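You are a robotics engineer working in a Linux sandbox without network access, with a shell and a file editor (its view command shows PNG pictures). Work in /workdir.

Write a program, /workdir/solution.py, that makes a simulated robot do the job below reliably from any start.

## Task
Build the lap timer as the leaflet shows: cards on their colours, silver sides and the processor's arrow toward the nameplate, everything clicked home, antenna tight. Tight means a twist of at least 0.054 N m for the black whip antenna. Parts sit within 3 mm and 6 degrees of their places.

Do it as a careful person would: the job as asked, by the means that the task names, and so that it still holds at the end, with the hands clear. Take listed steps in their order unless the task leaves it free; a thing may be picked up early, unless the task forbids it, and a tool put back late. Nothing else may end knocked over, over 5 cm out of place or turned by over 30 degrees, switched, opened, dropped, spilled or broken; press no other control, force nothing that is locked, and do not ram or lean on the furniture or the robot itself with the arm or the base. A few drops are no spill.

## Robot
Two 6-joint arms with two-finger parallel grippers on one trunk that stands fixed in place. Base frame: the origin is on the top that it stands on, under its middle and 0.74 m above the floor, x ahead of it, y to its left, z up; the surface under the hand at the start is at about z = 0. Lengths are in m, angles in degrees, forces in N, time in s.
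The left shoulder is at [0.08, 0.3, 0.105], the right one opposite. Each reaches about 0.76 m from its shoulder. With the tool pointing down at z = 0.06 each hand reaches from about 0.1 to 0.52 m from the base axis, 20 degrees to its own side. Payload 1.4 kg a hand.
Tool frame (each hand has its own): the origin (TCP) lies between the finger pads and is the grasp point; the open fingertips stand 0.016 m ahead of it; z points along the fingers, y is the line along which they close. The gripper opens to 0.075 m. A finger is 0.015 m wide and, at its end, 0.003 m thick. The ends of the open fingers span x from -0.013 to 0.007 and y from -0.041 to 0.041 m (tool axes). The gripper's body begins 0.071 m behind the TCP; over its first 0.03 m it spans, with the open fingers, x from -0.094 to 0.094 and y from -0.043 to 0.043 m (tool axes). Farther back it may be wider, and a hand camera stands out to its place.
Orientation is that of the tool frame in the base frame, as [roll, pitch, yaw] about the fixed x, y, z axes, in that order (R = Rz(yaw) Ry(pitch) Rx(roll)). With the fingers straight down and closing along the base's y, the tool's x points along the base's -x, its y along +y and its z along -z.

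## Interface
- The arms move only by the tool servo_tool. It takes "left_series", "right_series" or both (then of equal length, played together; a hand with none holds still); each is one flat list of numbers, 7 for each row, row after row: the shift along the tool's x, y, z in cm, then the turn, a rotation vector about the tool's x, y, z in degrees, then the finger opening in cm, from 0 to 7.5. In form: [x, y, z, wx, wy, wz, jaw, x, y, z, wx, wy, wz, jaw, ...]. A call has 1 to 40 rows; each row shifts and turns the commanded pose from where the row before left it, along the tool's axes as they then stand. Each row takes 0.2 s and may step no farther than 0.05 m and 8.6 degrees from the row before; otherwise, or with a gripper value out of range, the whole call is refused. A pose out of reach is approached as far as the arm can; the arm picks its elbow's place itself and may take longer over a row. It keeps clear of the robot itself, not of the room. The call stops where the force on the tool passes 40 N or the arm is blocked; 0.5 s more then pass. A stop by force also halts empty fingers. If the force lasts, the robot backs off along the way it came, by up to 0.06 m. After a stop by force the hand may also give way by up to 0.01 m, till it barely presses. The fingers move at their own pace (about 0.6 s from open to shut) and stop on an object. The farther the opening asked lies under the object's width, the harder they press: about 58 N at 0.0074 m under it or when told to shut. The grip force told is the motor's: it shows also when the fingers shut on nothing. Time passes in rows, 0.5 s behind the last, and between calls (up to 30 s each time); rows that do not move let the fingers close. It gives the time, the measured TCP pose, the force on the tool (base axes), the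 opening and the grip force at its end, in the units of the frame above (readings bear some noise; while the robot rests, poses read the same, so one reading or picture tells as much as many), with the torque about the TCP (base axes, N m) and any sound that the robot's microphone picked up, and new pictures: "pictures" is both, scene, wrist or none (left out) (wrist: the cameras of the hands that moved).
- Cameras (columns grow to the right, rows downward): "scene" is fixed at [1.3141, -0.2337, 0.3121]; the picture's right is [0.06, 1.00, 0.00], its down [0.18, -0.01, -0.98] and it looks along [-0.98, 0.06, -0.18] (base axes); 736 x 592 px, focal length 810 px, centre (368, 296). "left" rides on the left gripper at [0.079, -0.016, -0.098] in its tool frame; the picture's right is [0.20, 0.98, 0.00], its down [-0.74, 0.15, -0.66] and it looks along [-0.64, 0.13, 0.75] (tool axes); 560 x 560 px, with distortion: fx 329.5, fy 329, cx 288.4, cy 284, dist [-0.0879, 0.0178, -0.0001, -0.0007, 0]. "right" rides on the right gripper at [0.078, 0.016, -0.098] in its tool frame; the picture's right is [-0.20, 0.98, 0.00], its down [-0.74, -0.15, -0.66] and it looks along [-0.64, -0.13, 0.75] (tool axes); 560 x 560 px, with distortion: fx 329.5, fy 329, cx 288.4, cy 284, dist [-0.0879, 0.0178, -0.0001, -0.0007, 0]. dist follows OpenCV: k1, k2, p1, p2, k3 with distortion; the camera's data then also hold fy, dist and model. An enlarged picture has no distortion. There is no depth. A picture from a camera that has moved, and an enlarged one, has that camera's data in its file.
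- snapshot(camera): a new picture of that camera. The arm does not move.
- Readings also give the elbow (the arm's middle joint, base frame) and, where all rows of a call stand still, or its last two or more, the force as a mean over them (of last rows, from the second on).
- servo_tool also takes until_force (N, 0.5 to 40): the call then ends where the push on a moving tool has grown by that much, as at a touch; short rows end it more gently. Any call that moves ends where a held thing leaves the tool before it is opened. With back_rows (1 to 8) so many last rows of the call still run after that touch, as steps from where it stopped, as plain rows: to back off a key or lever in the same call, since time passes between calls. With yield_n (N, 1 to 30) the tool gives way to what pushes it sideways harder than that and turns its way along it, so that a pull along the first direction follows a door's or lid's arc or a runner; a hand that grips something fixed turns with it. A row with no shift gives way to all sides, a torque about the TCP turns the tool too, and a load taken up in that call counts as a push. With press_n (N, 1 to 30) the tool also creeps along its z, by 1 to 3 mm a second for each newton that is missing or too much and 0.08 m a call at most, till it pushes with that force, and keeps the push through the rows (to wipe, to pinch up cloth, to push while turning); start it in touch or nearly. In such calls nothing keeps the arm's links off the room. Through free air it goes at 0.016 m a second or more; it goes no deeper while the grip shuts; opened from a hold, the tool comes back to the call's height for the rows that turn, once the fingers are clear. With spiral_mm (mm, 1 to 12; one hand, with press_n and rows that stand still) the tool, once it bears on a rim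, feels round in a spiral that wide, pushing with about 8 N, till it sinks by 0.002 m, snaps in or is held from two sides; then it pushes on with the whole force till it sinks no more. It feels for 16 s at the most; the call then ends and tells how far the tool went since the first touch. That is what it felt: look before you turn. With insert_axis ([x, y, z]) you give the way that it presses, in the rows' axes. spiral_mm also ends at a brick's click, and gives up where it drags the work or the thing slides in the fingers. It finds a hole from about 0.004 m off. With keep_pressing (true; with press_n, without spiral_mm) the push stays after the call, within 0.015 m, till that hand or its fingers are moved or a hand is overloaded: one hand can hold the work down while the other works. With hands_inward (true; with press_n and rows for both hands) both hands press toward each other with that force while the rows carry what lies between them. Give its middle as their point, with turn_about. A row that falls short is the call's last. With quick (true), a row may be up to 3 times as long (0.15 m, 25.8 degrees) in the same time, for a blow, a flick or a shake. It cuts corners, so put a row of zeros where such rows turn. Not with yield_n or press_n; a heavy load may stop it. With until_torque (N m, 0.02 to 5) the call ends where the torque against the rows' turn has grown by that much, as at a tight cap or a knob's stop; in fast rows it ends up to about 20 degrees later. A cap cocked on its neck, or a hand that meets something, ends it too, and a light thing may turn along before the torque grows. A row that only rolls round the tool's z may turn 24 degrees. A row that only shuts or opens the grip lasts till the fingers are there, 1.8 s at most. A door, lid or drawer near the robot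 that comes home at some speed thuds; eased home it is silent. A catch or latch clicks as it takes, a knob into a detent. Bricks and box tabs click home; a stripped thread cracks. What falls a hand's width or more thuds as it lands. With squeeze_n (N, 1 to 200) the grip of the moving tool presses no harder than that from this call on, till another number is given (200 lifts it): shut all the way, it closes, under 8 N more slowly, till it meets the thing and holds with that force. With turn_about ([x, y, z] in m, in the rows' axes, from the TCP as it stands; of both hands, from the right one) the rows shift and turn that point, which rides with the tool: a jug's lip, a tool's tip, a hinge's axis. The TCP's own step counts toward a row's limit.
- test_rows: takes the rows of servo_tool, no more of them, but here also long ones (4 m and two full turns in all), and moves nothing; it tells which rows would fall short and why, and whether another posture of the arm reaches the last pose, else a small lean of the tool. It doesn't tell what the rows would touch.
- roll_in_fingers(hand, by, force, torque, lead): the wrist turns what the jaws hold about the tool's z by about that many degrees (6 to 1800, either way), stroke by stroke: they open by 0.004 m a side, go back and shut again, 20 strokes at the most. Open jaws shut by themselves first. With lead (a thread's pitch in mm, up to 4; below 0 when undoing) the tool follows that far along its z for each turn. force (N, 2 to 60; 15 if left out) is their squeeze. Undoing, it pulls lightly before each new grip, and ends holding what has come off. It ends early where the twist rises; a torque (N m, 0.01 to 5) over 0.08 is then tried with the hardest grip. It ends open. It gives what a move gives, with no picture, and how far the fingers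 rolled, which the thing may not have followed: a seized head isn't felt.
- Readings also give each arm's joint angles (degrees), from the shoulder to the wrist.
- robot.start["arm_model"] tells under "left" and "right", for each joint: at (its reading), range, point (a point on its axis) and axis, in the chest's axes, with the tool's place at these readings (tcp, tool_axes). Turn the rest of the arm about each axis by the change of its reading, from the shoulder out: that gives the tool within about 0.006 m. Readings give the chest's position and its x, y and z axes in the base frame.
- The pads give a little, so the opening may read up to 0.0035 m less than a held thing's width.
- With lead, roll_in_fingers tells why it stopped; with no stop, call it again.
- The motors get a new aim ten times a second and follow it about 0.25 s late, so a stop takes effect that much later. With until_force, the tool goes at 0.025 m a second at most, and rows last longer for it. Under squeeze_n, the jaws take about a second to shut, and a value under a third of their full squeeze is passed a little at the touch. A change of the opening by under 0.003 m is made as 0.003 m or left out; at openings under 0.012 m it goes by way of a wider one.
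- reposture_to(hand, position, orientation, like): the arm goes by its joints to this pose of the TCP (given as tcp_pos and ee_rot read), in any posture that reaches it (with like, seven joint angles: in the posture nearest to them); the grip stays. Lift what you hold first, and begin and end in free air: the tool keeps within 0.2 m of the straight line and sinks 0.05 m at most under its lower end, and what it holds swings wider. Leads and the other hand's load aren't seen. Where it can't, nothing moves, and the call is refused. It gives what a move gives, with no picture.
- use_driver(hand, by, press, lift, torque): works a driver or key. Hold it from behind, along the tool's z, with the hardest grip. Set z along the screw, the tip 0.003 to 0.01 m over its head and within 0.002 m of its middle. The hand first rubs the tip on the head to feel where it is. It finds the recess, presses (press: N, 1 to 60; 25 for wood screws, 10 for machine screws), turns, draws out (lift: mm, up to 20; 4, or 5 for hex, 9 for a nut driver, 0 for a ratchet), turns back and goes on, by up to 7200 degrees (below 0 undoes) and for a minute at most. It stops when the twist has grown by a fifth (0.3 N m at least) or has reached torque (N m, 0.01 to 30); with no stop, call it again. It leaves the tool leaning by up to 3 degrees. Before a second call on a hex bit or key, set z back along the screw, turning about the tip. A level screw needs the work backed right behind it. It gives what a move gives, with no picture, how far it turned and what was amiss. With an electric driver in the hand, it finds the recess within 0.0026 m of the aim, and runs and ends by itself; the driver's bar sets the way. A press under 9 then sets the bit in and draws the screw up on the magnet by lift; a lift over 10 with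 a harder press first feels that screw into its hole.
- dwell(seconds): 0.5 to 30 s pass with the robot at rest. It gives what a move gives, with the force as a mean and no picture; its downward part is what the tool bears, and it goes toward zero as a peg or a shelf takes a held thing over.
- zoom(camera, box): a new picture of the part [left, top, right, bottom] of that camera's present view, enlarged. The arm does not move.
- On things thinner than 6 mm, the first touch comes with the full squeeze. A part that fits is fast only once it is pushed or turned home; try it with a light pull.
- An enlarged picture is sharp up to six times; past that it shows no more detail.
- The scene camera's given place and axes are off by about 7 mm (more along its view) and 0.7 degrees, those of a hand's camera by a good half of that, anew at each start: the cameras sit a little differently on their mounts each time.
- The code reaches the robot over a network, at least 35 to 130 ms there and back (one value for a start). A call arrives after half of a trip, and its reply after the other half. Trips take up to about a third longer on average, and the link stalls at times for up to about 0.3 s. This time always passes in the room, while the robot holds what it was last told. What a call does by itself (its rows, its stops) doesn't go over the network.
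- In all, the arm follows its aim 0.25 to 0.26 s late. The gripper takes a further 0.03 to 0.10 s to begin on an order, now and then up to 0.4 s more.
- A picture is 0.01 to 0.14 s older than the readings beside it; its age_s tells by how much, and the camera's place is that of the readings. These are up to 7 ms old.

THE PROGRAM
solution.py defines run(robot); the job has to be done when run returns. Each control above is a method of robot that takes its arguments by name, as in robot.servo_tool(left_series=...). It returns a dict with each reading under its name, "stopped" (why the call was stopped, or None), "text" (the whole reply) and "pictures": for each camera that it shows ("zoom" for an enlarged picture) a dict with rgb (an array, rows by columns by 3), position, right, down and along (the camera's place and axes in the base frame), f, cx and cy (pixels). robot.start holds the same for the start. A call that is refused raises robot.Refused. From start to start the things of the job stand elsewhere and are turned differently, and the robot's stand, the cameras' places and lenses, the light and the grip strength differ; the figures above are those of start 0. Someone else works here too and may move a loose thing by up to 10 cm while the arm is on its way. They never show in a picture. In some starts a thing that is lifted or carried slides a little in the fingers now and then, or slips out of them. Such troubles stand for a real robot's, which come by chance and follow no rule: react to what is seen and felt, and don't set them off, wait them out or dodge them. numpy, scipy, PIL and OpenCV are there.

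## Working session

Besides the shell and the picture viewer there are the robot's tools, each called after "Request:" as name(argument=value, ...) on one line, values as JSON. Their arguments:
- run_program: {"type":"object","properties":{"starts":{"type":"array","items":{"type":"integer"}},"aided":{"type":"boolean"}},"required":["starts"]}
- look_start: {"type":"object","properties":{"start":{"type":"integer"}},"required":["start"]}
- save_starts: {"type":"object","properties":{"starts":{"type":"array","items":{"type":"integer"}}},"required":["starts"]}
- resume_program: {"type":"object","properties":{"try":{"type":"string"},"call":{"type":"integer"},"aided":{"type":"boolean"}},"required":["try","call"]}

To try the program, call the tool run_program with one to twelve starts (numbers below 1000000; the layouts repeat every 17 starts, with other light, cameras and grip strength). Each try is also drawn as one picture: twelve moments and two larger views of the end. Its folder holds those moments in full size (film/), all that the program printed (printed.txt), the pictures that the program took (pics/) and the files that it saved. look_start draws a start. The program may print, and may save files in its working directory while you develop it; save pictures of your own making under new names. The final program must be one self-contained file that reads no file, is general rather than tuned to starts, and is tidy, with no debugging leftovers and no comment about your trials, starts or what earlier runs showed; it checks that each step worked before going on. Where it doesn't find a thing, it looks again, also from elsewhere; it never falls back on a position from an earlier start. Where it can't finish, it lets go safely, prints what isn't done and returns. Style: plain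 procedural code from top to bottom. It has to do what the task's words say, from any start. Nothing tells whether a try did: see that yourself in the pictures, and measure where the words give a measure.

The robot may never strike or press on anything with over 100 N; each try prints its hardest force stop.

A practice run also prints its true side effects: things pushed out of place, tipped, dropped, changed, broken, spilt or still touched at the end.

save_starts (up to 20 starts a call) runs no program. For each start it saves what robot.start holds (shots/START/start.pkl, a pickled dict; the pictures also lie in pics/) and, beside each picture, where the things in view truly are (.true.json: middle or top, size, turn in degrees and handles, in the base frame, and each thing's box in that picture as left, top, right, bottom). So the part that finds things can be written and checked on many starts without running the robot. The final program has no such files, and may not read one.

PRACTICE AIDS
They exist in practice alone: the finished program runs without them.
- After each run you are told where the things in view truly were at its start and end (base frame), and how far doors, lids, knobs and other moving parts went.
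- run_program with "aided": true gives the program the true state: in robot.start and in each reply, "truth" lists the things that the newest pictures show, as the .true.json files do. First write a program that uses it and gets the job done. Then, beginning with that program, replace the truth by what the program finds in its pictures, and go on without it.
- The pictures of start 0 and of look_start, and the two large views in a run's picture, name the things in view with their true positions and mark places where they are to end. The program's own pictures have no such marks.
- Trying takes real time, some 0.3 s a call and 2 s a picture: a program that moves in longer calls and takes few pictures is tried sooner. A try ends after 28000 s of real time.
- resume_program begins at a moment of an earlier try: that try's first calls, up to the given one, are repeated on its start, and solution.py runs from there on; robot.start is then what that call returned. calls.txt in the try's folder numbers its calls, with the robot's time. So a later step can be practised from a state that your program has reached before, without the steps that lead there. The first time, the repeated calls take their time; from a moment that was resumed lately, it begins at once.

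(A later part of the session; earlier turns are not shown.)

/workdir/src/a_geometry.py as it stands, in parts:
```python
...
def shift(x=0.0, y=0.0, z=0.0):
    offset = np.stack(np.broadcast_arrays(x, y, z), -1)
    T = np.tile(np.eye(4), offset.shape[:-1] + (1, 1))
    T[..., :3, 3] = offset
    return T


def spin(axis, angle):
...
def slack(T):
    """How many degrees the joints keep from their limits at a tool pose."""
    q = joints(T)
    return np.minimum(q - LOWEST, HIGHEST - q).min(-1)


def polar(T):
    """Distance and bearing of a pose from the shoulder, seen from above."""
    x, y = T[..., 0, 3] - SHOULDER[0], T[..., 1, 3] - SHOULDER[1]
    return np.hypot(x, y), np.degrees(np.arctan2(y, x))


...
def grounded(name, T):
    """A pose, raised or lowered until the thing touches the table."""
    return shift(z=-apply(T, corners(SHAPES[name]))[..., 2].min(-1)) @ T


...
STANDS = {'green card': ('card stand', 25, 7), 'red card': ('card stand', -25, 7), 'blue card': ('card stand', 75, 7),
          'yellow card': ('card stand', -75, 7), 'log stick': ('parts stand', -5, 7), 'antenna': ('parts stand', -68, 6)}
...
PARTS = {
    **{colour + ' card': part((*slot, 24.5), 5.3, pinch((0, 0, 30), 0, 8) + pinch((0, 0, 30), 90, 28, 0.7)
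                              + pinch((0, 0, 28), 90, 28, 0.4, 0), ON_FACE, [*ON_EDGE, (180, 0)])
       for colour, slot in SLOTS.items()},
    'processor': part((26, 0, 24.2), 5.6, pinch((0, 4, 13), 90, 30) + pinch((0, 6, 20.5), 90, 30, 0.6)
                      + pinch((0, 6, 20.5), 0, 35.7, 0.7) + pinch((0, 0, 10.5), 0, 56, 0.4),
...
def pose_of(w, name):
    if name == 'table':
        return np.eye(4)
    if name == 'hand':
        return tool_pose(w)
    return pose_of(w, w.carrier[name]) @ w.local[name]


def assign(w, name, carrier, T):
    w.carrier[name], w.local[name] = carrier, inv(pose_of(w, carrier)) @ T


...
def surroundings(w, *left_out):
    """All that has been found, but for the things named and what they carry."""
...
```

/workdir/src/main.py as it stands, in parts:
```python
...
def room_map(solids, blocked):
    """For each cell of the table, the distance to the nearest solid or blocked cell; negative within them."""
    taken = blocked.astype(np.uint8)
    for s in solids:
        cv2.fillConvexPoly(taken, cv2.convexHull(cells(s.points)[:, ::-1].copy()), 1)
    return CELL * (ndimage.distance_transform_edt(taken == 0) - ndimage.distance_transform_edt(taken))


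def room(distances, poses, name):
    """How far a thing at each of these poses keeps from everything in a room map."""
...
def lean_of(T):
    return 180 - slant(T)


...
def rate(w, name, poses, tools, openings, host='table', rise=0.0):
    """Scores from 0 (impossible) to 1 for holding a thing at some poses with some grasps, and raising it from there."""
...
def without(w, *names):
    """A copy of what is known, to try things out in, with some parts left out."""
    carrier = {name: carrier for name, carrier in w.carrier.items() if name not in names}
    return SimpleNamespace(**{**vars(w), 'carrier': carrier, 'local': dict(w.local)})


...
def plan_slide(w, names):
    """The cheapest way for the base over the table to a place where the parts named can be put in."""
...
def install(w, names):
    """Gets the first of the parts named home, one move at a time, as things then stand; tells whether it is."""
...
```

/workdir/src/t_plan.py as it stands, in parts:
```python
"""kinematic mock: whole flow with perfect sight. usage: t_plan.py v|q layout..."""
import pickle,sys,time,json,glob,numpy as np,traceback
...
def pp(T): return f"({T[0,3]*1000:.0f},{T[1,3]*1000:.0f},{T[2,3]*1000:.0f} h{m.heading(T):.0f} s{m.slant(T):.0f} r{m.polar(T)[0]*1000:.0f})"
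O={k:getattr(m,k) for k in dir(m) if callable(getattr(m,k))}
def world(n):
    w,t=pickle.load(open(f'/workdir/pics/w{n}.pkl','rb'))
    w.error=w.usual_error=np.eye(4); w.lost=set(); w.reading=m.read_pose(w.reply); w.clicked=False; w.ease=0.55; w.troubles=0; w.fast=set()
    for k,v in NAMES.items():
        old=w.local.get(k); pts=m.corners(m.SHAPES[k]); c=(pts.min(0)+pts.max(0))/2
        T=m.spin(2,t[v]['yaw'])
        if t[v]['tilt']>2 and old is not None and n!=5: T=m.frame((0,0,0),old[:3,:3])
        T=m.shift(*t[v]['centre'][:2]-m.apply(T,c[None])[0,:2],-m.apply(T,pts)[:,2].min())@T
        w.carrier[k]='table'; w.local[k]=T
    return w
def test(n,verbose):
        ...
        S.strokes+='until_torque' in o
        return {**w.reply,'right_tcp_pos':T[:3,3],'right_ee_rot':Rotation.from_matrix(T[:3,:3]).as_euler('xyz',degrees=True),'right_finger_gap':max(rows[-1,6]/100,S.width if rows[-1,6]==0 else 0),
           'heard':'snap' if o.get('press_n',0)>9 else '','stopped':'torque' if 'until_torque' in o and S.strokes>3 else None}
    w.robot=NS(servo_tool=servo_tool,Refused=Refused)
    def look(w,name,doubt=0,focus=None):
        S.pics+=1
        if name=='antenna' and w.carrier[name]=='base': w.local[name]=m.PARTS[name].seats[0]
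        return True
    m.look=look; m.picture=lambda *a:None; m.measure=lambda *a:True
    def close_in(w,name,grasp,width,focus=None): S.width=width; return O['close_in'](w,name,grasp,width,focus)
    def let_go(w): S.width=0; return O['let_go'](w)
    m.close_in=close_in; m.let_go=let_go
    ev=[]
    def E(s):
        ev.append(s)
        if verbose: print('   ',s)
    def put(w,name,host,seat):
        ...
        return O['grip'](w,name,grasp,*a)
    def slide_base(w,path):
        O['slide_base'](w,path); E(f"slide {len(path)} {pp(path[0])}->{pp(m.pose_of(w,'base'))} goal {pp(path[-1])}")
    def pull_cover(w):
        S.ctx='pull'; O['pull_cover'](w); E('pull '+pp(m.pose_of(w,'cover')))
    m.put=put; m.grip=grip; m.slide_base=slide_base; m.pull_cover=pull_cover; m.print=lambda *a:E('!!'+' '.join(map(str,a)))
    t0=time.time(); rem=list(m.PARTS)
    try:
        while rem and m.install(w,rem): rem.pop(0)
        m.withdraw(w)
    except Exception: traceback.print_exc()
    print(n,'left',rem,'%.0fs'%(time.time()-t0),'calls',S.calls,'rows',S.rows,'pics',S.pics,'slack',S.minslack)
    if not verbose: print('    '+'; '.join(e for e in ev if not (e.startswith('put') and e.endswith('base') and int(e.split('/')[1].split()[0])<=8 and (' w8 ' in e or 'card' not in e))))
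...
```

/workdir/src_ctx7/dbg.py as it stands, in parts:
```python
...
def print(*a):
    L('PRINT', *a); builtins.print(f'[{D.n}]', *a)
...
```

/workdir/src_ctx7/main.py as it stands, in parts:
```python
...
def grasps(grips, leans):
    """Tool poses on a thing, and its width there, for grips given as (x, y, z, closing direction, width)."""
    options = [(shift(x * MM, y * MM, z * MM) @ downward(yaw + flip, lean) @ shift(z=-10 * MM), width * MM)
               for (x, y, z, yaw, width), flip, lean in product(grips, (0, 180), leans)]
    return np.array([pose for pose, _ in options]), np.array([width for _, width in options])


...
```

```bash
cd /workdir/src; python3 - <<'E'
s=open('t_plan.py').read()
s=s.replace('''        while rem and m.install(w,rem): rem.pop(0)
''','''        rng=np.random.default_rng(n+100*SEED); left=[]
        while rem:
            name=rem[0]
            if DROP and name!='red card':
                p=m.PARTS[name]; src=m.pose_of(w,name)[:2,3]; dst=m.pose_of(w,'base')[:2,3]
                rm=m.room_map(m.surroundings(w,name),w.blocked)
                while True:
                    xy=src+(dst-src)*rng.uniform()+rng.normal(size=2)*0.04
                    k=rng.integers(len(p.lies)) if name in ('processor','cover') or rng.uniform()<0.15 else rng.integers(len(p.rests))
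                    T=m.grounded(name,m.shift(*xy)@m.spin(2,rng.uniform(0,360))@p.lies[k])
                    if m.room(rm,T,name)>0.006 and m.polar(T)[0]<0.6: break
                m.assign(w,name,'table',T); E(f'\\n   DROP {name} {pp(T)} lie{k}')
            if not m.install(w,rem):
                left.append(name); w.carrier[name],w.local[name]='base',m.PARTS[name].seats[0]; w.width=S.width=0; w.lost=set()
            rem.pop(0)
        rem=left
''').replace("def world(n):","import os\nDROP=int(os.environ.get('DROP',0)); SEED=DROP\ndef world(n):").replace("m.look=look;","m.search=lambda w:w.lost.clear(); m.look=look;")
open('t_plan.py','w').write(s)
E
(DROP=1 OMP_NUM_THREADS=1 timeout 560 python3 t_plan.py q 0 2 4 6 > /tmp/p1.txt 2>&1 & DROP=1 OMP_NUM_THREADS=1 timeout 560 python3 t_plan.py q 9 11 13 16 > /tmp/p2.txt 2>&1; wait); cat /tmp/p1.txt /tmp/p2.txt | sed -E 's/put (\w+ card|log stick|processor|antenna|cover) //g; s/(!![^;]*; )\1+/\1xN /g' | cut -c1-330
```

```text
0 left ['blue card', 'yellow card', 'green card', 'processor', 'cover'] 55s calls 181 rows 1009 pics 59 slack (3.8, 'grip base')
    slide 16 (485,-108,0 h91 s0 r466)->(345,-308,0 h31 s0 r285) goal (345,-308,0 h31 s0 r285); 
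   DROP blue card (387,-186,4 h-91 s90 r347) lie1; !!blue card: no way to move the blue card; xN 
   DROP yellow card (244,-184,4 h-121 s90 r217) lie0; !!yellow card: no way to move the yellow card; xN 
   DROP green card (289,-246,4 h-113 s90 r236) lie0; !!green card: no way to move the green card; xN 
   DROP processor (341,-199,15 h142 s90 r299) lie1; !!processor: no way to move the processor; xN 
   DROP cover (531,-253,45 h-15 s90 r473) lie2; !!cover: no way to move the cover; xN 
   DROP log stick (444,-239,4 h143 s90 r388) lie0; lean-90/90 w18 table(462,-91,4 h13 s90 r453); lean-60/60 w18 parts stand; 
   DROP antenna (289,-156,9 h-42 s93 r270) lie0; lean90/90 w10 table(518,-223,9 h-153 s93 r465); lean52/52 w10 base
2 left ['blue card', 'yellow card', 'green card'] 43s calls 273 rows 1471 pics 87 slack (3.4, 'grip processor')
    slide 20 (556,-188,0 h-95 s0 r508)->(396,-208,0 h100 s0 r348) goal (396,-208,0 h100 s0 r348); 
   DROP blue card (292,-263,4 h-80 s90 r235) lie1; !!blue card: no way to move the blue card; xN 
   DROP yellow card (233,-44,4 h-87 s90 r309) lie0; !!yellow card: no way to move the yellow card; xN 
   DROP green card (303,-303,4 h-2 s90 r243) lie0; !!green card: no way to move the green card; xN 
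   DROP processor (227,-65,0 h15 s0 r289) lie0; 
   DROP cover (570,-203,45 h30 s90 r519) lie2; lean-45/45 w55 table(509,-103,0 h-77 s0 r490); lean-15/15 w55 base; 
   DROP log stick (357,-71,4 h110 s90 r376) lie0; lean-90/90 w18 table(267,-274,4 h-7 s90 r209); lean-60/60 w18 parts stand; 
   DROP antenna (370,-41,9 h61 s93 r404) lie0; lean68/112 w10 table(516,-161,9 h19 s93 r476); lean90/90 w10 table(548,-310,9 h-163 s93 r488); lean52/52 w10 base
4 left ['blue card', 'yellow card', 'processor', 'cover'] 50s calls 211 rows 1174 pics 70 slack (3.1, 'put green card')
    slide 14 (552,-232,0 h-110 s0 r497)->(372,-312,0 h-170 s0 r312) goal (372,-312,0 h-170 s0 r312); lean-7/7 w28 base; 
   DROP blue card (412,-217,4 h96 s90 r362) lie0; !!blue card: no way to move the blue card; xN 
   DROP yellow card (269,-132,36 h-135 s180 r268) lie4; !!yellow card: no way to move the yellow card; xN 
   DROP green card (353,-140,4 h-77 s90 r334) lie0; lean45/45 w28 card stand; lean-7/7 w28 base; 
   DROP processor (489,-111,15 h-24 s90 r469) lie2; !!processor: no way to move the processor; xN 
   DROP cover (578,-277,45 h63 s90 r518) lie1; !!cover: no way to move the cover; xN 
   DROP log stick (310,-108,4 h-130 s90 r316) lie1; lean-90/90 w18 table(153,-93,4 h-90 s90 r227); lean-60/60 w18 parts stand; 
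   DROP antenna (286,-59,9 h-84 s93 r330) lie0; lean53/53 w10 base
6 left ['blue card', 'yellow card', 'green card'] 36s calls 204 rows 1161 pics 69 slack (3.0, 'grip log stick')
    slide 11 (451,-111,0 h-47 s0 r434)->(371,-251,0 h-92 s0 r315) goal (371,-251,0 h-92 s0 r315); 
   DROP blue card (324,-106,14 h-12 s90 r327) lie2; !!blue card: no way to move the blue card; xN 
   DROP yellow card (236,-147,4 h179 s90 r233) lie1; !!yellow card: no way to move the yellow card; xN 
   DROP green card (259,-209,4 h-144 s90 r219) lie0; !!green card: no way to move the green card; xN 
   DROP processor (371,-49,0 h70 s0 r400) lie0; 
   DROP cover (553,-186,0 h-63 s0 r506) lie0; lean-23/23 w55 base; 
   DROP log stick (363,-57,4 h25 s90 r389) lie1; lean-90/90 w18 table(500,-272,4 h-178 s90 r441); lean-60/60 w18 parts stand; 
   DROP antenna (271,-176,9 h-122 s93 r245) lie0; lean52/52 w10 base
9 left ['blue card', 'green card', 'processor', 'cover'] 54s calls 251 rows 1388 pics 82 slack (3.5, 'put red card')
    slide 18 (506,-45,0 h180 s0 r514)->(406,-265,0 h90 s0 r348) goal (406,-265,0 h90 s0 r348); 
   DROP blue card (339,-177,36 h109 s180 r305) lie4; !!blue card: no way to move the blue card; xN 
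   DROP yellow card (300,-330,4 h-99 s90 r242) lie0; lean83/83 w28 table(292,-298,4 h-28 s90 r232); lean45/45 w28 card stand; !!yellow card: there is no free way for the hand; lean45/45 w28 card stand; !!yellow card: there is no free way for the hand; lean45/45 w28 card stand; 
   DROP green card (275,-261,14 h-42 s90 r218) lie3; !!green card: no way to move the green card; xN 
   DROP processor (336,-51,15 h72 s90 r371) lie2; !!processor: no way to move the processor; xN 
   DROP cover (562,-109,45 h-102 s90 r536) lie2; !!cover: no way to move the cover; xN 
   DROP log stick (286,-212,4 h116 s90 r243) lie0; lean-52/128 w18 table(412,-39,4 h-142 s90 r438); lean-60/60 w18 parts stand; 
   DROP antenna (266,-46,9 h63 s93 r327) lie0; lean90/90 w10 table(435,-71,9 h-132 s93 r440); lean53/53 w10 base
11 left ['yellow card', 'green card', 'processor'] 74s calls 246 rows 1348 pics 84 slack (3.0, 'put blue card')
    
   DROP blue card (202,-124,4 h110 s90 r226) lie1; lean45/45 w28 card stand; slide 4 (288,-185,0 h-114 s0 r255)->(308,-185,0 h-84 s0 r273) goal (308,-185,0 h-84 s0 r273); 
   DROP yellow card (135,-102,4 h-173 s90 r212) lie1; !!yellow card: no way to move the yellow card; xN 
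   DROP green card (202,-33,14 h173 s90 r303) lie3; !!green card: no way to move the green card; xN 
   DROP processor (219,-31,20 h-102 s180 r313) lie3; !!processor: no way to move the processor; xN 
   DROP cover (205,-501,0 h-112 s0 r248) lie0; 
   DROP log stick (309,-35,4 h179 s90 r363) lie0; lean-90/90 w18 table(357,-535,4 h157 s90 r379); lean-60/60 w18 parts stand; lean-23/23 w9 base; 
   DROP antenna (292,-1,9 h-133 s93 r379) lie0; lean90/90 w10 table(392,-519,9 h-58 s93 r398); lean53/53 w10 base
13 left ['cover', 'log stick'] 32s calls 348 rows 1832 pics 117 slack (3.2, 'put antenna')
    slide 29 (457,16,0 h-174 s0 r507)->(457,-4,0 h51 s0 r495) goal (237,-104,0 h6 s0 r264); slide 18 (457,-4,0 h51 s0 r495)->(237,-104,0 h6 s0 r264) goal (237,-104,0 h6 s0 r264); 
   DROP blue card (397,-259,4 h50 s90 r339) lie1; lean90/90 w28 table(461,-276,4 h145 s90 r402); lean45/45 w28 card stand; 
   DROP yellow card (249,-284,4 h67 s90 r190) lie0; lean-90/90 w28 table(473,-279,4 h-5 s90 r414); lean45/45 w28 card stand; lean-7/7 w28 base; 
   DROP green card (392,-115,4 h-55 s90 r380) lie1; lean-90/90 w28 table(482,-272,4 h168 s90 r422); lean45/45 w28 card stand; 
   DROP processor (264,166,0 h53 s0 r509) lie0; lean-15/15 w36 base; 
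   DROP cover (550,-33,45 h153 s90 r558) lie1; !!cover: no way to move the cover; xN 
   DROP log stick (158,107,4 h-112 s90 r419) lie0; !!log stick: no way to move the log stick; xN 
   DROP antenna (157,73,9 h-102 s93 r385) lie0; lean90/90 w10 table(442,-273,9 h-64 s93 r383); lean53/53 w10 base
16 left ['blue card', 'yellow card', 'green card', 'processor', 'cover', 'log stick'] 54s calls 100 rows 611 pics 30 slack (3.4, 'grip antenna')
    slide 12 (518,-217,0 h7 s0 r465)->(338,-297,0 h37 s0 r278) goal (338,-297,0 h37 s0 r278); 
   DROP blue card (293,-229,4 h114 s90 r244) lie1; !!blue card: no way to move the blue card; xN 
   DROP yellow card (244,-216,14 h-19 s90 r202) lie2; !!yellow card: no way to move the yellow card; xN 
   DROP green card (265,-203,36 h-47 s180 r227) lie4; !!green card: no way to move the green card; xN 
   DROP processor (298,-113,15 h-111 s90 r303) lie2; !!processor: no way to move the processor; xN 
   DROP cover (554,-174,45 h-123 s90 r510) lie2; !!cover: no way to move the cover; xN 
   DROP log stick (227,-189,9 h154 s90 r200) lie3; !!log stick: no way to move the log stick; xN 
   DROP antenna (198,-102,9 h-88 s93 r241) lie0; lean53/53 w10 base
```

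```bash
cd /workdir/src; cat > /tmp/d1.py <<'E'
import sys; sys.path.insert(0,'/workdir/src')
import t_plan as tp, main as m, numpy as np
np.set_printoptions(precision=2,suppress=True,linewidth=200)
p=m.PARTS['red card']
sel=p.merits==0.4; G=p.grasps[sel]; L=np.round(m.lean_of(G),1)
for n in (0,1,2,3,4,5,6,7,8,9,10,11,12,13,15,16):
    w=tp.world(n); 
    try: w.local['base']=m.plan_slide(w,list(m.PARTS))[-1]
    except Exception as e: print(e)
    w=m.without(w,'processor','cover')
    S=m.pose_of(w,'card stand')
    print(n,'stand',tp.pp(S),'bearing %.0f'%m.polar(S)[1],'parts',tp.pp(m.pose_of(w,'parts stand')),'base',tp.pp(m.pose_of(w,'base')))
    for name in ('red card',):
        slots=S@m.shift(np.array([-75,-25,25,75])[:,None]*m.MM,0,7*m.MM)@m.spin(2,(0,180)); slots=slots.reshape(-1,4,4)
        w2=m.without(w,*[c+' card' for c in m.SLOTS])
        sc=m.rate(w2,name,slots[:,None],G,0.044,'card stand',0.015); kin=m.slack(slots[:,None]@G)
        bs=m.rate(w2,name,(m.pose_of(w,'base')@p.seats)[:,None],G,0.042,'base',0.015)
        print('   ',*(f"L{l:.0f}: sl{kin[:,L==l].max():.0f} sc{sc[:,L==l].max():.2f} b{bs[:,L==l].max():.2f} |" for l in (30,37.5,45,52.5,60)))
w=tp.world(0); w.carrier={'base':'table'}; w.local['base']=m.shift(2,2)
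poses=m.grounded('red card',m.shift(0.06,-0.3)@m.shift(np.arange(0.2,0.65,0.05)[:,None])@m.spin(2,np.arange(0,360,15))@p.rests[0])
sc=m.rate(w,'red card',poses[:,:,None],G,0.044)
for l in (22.5,30,37.5,45,52.5,60,75,90): print(l,sc[:,:,L==l].max((1,2)),(sc[:,:,L==l].max(2)>0).mean(1))
E
python3 /tmp/d1.py
```

```text
0 stand (259,-110,0 h-2 s0 r275) bearing 44 parts (274,-27,0 h6 s0 r347) base (345,-308,0 h31 s0 r285)
    L30: sl48 sc0.80 b0.80 | L38: sl51 sc0.75 b0.75 | L45: sl46 sc0.70 b0.70 | L52: sl38 sc0.65 b0.65 | L60: sl30 sc0.00 b0.60 |
1 stand (240,-167,0 h11 s0 r224) bearing 36 parts (265,0,0 h-1 s0 r363) base (407,-299,0 h84 s0 r347)
    L30: sl37 sc0.80 b0.80 | L38: sl37 sc0.75 b0.75 | L45: sl36 sc0.70 b0.70 | L52: sl35 sc0.65 b0.65 | L60: sl32 sc0.00 b0.60 |
2 stand (239,-156,0 h-38 s0 r230) bearing 39 parts (314,14,0 h-4 s0 r404) base (396,-208,0 h100 s0 r348)
    L30: sl37 sc0.80 b0.80 | L38: sl30 sc0.75 b0.75 | L45: sl24 sc0.70 b0.70 | L52: sl18 sc0.63 b0.65 | L60: sl12 sc0.00 b0.60 |
3 stand (160,43,0 h-65 s0 r357) bearing 74 parts (319,129,0 h-86 s0 r501) base (317,-180,0 h166 s0 r284)
    L30: sl50 sc0.80 b0.80 | L38: sl52 sc0.71 b0.75 | L45: sl48 sc0.54 b0.70 | L52: sl41 sc0.38 b0.65 | L60: sl35 sc0.00 b0.60 |
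4 stand (300,-203,0 h2 s0 r259) bearing 22 parts (334,-12,0 h-12 s0 r398) base (372,-312,0 h-170 s0 r312)
    L30: sl36 sc0.80 b0.80 | L38: sl36 sc0.75 b0.75 | L45: sl35 sc0.70 b0.70 | L52: sl33 sc0.65 b0.65 | L60: sl30 sc0.00 b0.54 |
5 stand (246,-178,0 h13 s0 r222) bearing 33 parts (215,1,0 h-19 s0 r339) base (335,-296,0 h16 s0 r275)
    L30: sl34 sc0.80 b0.80 | L38: sl34 sc0.75 b0.75 | L45: sl33 sc0.24 b0.53 | L52: sl30 sc0.00 b0.07 | L60: sl27 sc0.00 b0.00 |
6 stand (206,-86,0 h-18 s0 r259) bearing 56 parts (193,28,0 h-6 s0 r354) base (371,-251,0 h-92 s0 r315)
    L30: sl42 sc0.80 b0.80 | L38: sl36 sc0.75 b0.75 | L45: sl29 sc0.70 b0.70 | L52: sl23 sc0.65 b0.65 | L60: sl17 sc0.00 b0.60 |
7 stand (295,-154,0 h-14 s0 r277) bearing 32 parts (300,-24,0 h12 s0 r366) base (365,-325,0 h45 s0 r306)
    L30: sl48 sc0.80 b0.80 | L38: sl51 sc0.75 b0.75 | L45: sl47 sc0.70 b0.70 | L52: sl39 sc0.65 b0.65 | L60: sl31 sc0.00 b0.60 |
8 stand (278,-187,0 h27 s0 r246) bearing 27 parts (257,-21,0 h4 s0 r342) base (354,-294,0 h40 s0 r294)
    L30: sl25 sc0.80 b0.80 | L38: sl23 sc0.73 b0.75 | L45: sl20 sc0.56 b0.70 | L52: sl16 sc0.00 b0.65 | L60: sl13 sc0.00 b0.01 |
9 stand (235,-145,0 h18 s0 r234) bearing 42 parts (186,16,0 h-6 s0 r340) base (406,-265,0 h90 s0 r348)
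    L30: sl36 sc0.80 b0.80 | L38: sl37 sc0.75 b0.75 | L45: sl36 sc0.70 b0.70 | L52: sl34 sc0.65 b0.65 | L60: sl31 sc0.00 b0.60 |
10 stand (323,-120,0 h30 s0 r319) bearing 34 parts (207,85,0 h36 s0 r412) base (327,-249,0 h40 s0 r272)
    L30: sl28 sc0.80 b0.80 | L38: sl26 sc0.75 b0.75 | L45: sl23 sc0.63 b0.70 | L52: sl20 sc0.00 b0.65 | L60: sl15 sc0.00 b0.60 |
11 stand (106,45,0 h-82 s0 r348) bearing 82 parts (350,121,0 h-84 s0 r511) base (308,-185,0 h-99 s0 r273)
    L30: sl36 sc0.80 b0.80 | L38: sl37 sc0.58 b0.75 | L45: sl36 sc0.09 b0.70 | L52: sl34 sc0.00 b0.65 | L60: sl31 sc0.00 b0.60 |
12 stand (195,-105,0 h-9 s0 r237) bearing 55 parts (200,123,0 h1 s0 r446) base (379,-205,0 h88 s0 r333)
    L30: sl42 sc0.80 b0.80 | L38: sl37 sc0.75 b0.75 | L45: sl32 sc0.70 b0.70 | L52: sl27 sc0.65 b0.65 | L60: sl22 sc0.00 b0.60 |
13 stand (351,-196,0 h17 s0 r309) bearing 20 parts (214,24,0 h1 s0 r359) base (237,-104,0 h6 s0 r264)
    L30: sl27 sc0.80 b0.72 | L38: sl25 sc0.75 b0.58 | L45: sl22 sc0.70 b0.52 | L52: sl18 sc0.01 b0.46 | L60: sl14 sc0.00 b0.42 |
15 stand (239,-160,0 h8 s0 r227) bearing 38 parts (271,-34,0 h-6 s0 r340) base (359,-303,0 h45 s0 r299)
    L30: sl38 sc0.80 b0.80 | L38: sl39 sc0.75 b0.75 | L45: sl40 sc0.70 b0.70 | L52: sl38 sc0.65 b0.65 | L60: sl32 sc0.00 b0.32 |
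16 stand (250,-152,0 h-2 s0 r241) bearing 38 parts (248,-6,0 h0 s0 r349) base (338,-297,0 h37 s0 r278)
    L30: sl43 sc0.80 b0.80 | L38: sl45 sc0.75 b0.75 | L45: sl44 sc0.70 b0.70 | L52: sl36 sc0.44 b0.65 | L60: sl29 sc0.00 b0.32 |
22.5 [0. 0. 0. 0. 0. 0. 0. 0. 0.] [0. 0. 0. 0. 0. 0. 0. 0. 0.]
30 [0. 0. 0. 0. 0. 0. 0. 0. 0.] [0. 0. 0. 0. 0. 0. 0. 0. 0.]
37.5 [0. 0. 0. 0. 0. 0. 0. 0. 0.] [0. 0. 0. 0. 0. 0. 0. 0. 0.]
45 [0.14 0.14 0.14 0.14 0.14 0.14 0.14 0.14 0.14] [0.17 0.33 0.42 0.46 0.54 0.46 0.46 0.38 0.29]
52.5 [0.24 0.24 0.24 0.24 0.24 0.24 0.24 0.24 0.24] [0.29 0.33 0.54 0.54 0.54 0.54 0.46 0.38 0.29]
60 [0.35 0.35 0.35 0.35 0.35 0.35 0.35 0.35 0.35] [0.83 0.79 0.71 0.62 0.54 0.54 0.46 0.38 0.21]
75 [0.6 0.6 0.6 0.6 0.6 0.6 0.6 0.6 0. ] [0.83 1.   1.   0.88 0.71 0.62 0.46 0.29 0.  ]
90 [0.87 0.87 0.87 0.87 0.87 0.87 0.83 0.   0.  ] [0.92 1.   1.   1.   1.   0.79 0.33 0.   0.  ]
```

```bash
cd /workdir/src; cat > /tmp/d2.py <<'E'
import sys; sys.path.insert(0,'/workdir/src')
import t_plan as tp, main as m, numpy as np
np.set_printoptions(precision=2,suppress=True,linewidth=200)
p=m.PARTS['red card']
sel=(p.merits==0.4)&(m.lean_of(p.grasps)>44)&(m.lean_of(p.grasps)<53); G=p.grasps[sel]
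for n in (0,1,2,3,4,5,6,7,8,9,10,11,12,13,15,16):
    w=tp.world(n); 
    w.local['base']=m.plan_slide(w,list(m.PARTS))[-1]
    S=m.pose_of(w,'card stand'); out=[]
    for c in m.SLOTS:
        name=c+' card'; x=m.STANDS[name][1]
        slots=S@m.shift(x*m.MM,0,7*m.MM)@m.spin(2,(0,180))
        r=[m.rate(ww,name,slots[:,None],G,0.044,'card stand',0.015).max() for ww in (w,m.without(w,'processor','cover'),m.without(w,'processor','cover','antenna','log stick'),m.without(w,'processor','cover','base','leaflet'))]
        out.append(f'{x}:{np.array(r)} sl{m.slack(slots[:,None]@G).max():.0f}')
        w.carrier[name],w.local[name]='base',m.PARTS[name].seats[0]
    print(n,*out)
E
python3 /tmp/d2.py
```

```text
0 -25:[0.7 0.7 0.7 0.7] sl29 75:[0.24 0.24 0.24 0.7 ] sl46 -75:[0.2 0.2 0.2 0.2] sl22 25:[0.48 0.48 0.48 0.7 ] sl39
1 -25:[0.7 0.7 0.7 0.7] sl31 75:[0.7 0.7 0.7 0.7] sl36 -75:[0.12 0.12 0.32 0.12] sl25 25:[0.7 0.7 0.7 0.7] sl36
2 -25:[0. 0. 0. 0.] sl16 75:[0.7 0.7 0.7 0.7] sl24 -75:[0. 0. 0. 0.] sl16 25:[0. 0. 0. 0.] sl19
3 -25:[0. 0. 0. 0.] sl48 75:[0.54 0.54 0.54 0.54] sl36 -75:[0. 0. 0. 0.] sl47 25:[0. 0. 0. 0.] sl46
4 -25:[0.37 0.37 0.37 0.7 ] sl35 75:[0.19 0.19 0.19 0.7 ] sl33 -75:[0.7 0.7 0.7 0.7] sl31 25:[0.25 0.25 0.25 0.7 ] sl35
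5 -25:[0.19 0.19 0.2  0.7 ] sl31 75:[0.19 0.19 0.19 0.7 ] sl32 -75:[0.24 0.24 0.5  0.24] sl26 25:[0.02 0.02 0.02 0.7 ] sl33
6 -25:[0. 0. 0. 0.] sl19 75:[0.7 0.7 0.7 0.7] sl29 -75:[0. 0. 0. 0.] sl18 25:[0.28 0.28 0.28 0.28] sl23
7 -25:[0.7 0.7 0.7 0.7] sl29 75:[0.  0.  0.  0.7] sl47 -75:[0.2 0.2 0.2 0.2] sl22 25:[0.7 0.7 0.7 0.7] sl39
8 -25:[0.   0.   0.56 0.7 ] sl20 75:[0.02 0.02 0.02 0.7 ] sl17 -75:[0.56 0.56 0.7  0.7 ] sl19 25:[0.   0.   0.14 0.7 ] sl19
9 -25:[0.7 0.7 0.7 0.7] sl33 75:[0.51 0.51 0.51 0.7 ] sl35 -75:[0.4 0.4 0.4 0.4] sl25 25:[0.7 0.7 0.7 0.7] sl36
10 -25:[0.18 0.18 0.7  0.7 ] sl22 75:[0.32 0.32 0.32 0.7 ] sl15 -75:[0.02 0.02 0.7  0.7 ] sl23 25:[0.63 0.63 0.63 0.7 ] sl20
11 -25:[0. 0. 0. 0.] sl31 75:[0.01 0.09 0.09 0.09] sl36 -75:[0. 0. 0. 0.] sl25 25:[0. 0. 0. 0.] sl34
12 -25:[0. 0. 0. 0.] sl18 75:[0.7 0.7 0.7 0.7] sl32 -75:[0. 0. 0. 0.] sl15 25:[0.69 0.69 0.69 0.69] sl24
13 -25:[0.7 0.7 0.7 0.7] sl21 75:[0.7 0.7 0.7 0.7] sl14 -75:[0.7 0.7 0.7 0.7] sl22 25:[0.7 0.7 0.7 0.7] sl19
15 -25:[0.7 0.7 0.7 0.7] sl31 75:[0.  0.  0.  0.7] sl40 -75:[0.   0.   0.01 0.  ] sl24 25:[0.17 0.17 0.17 0.7 ] sl38
16 -25:[0.7 0.7 0.7 0.7] sl28 75:[0.  0.  0.  0.7] sl44 -75:[0. 0. 0. 0.] sl20 25:[0.  0.  0.  0.7] sl37
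```

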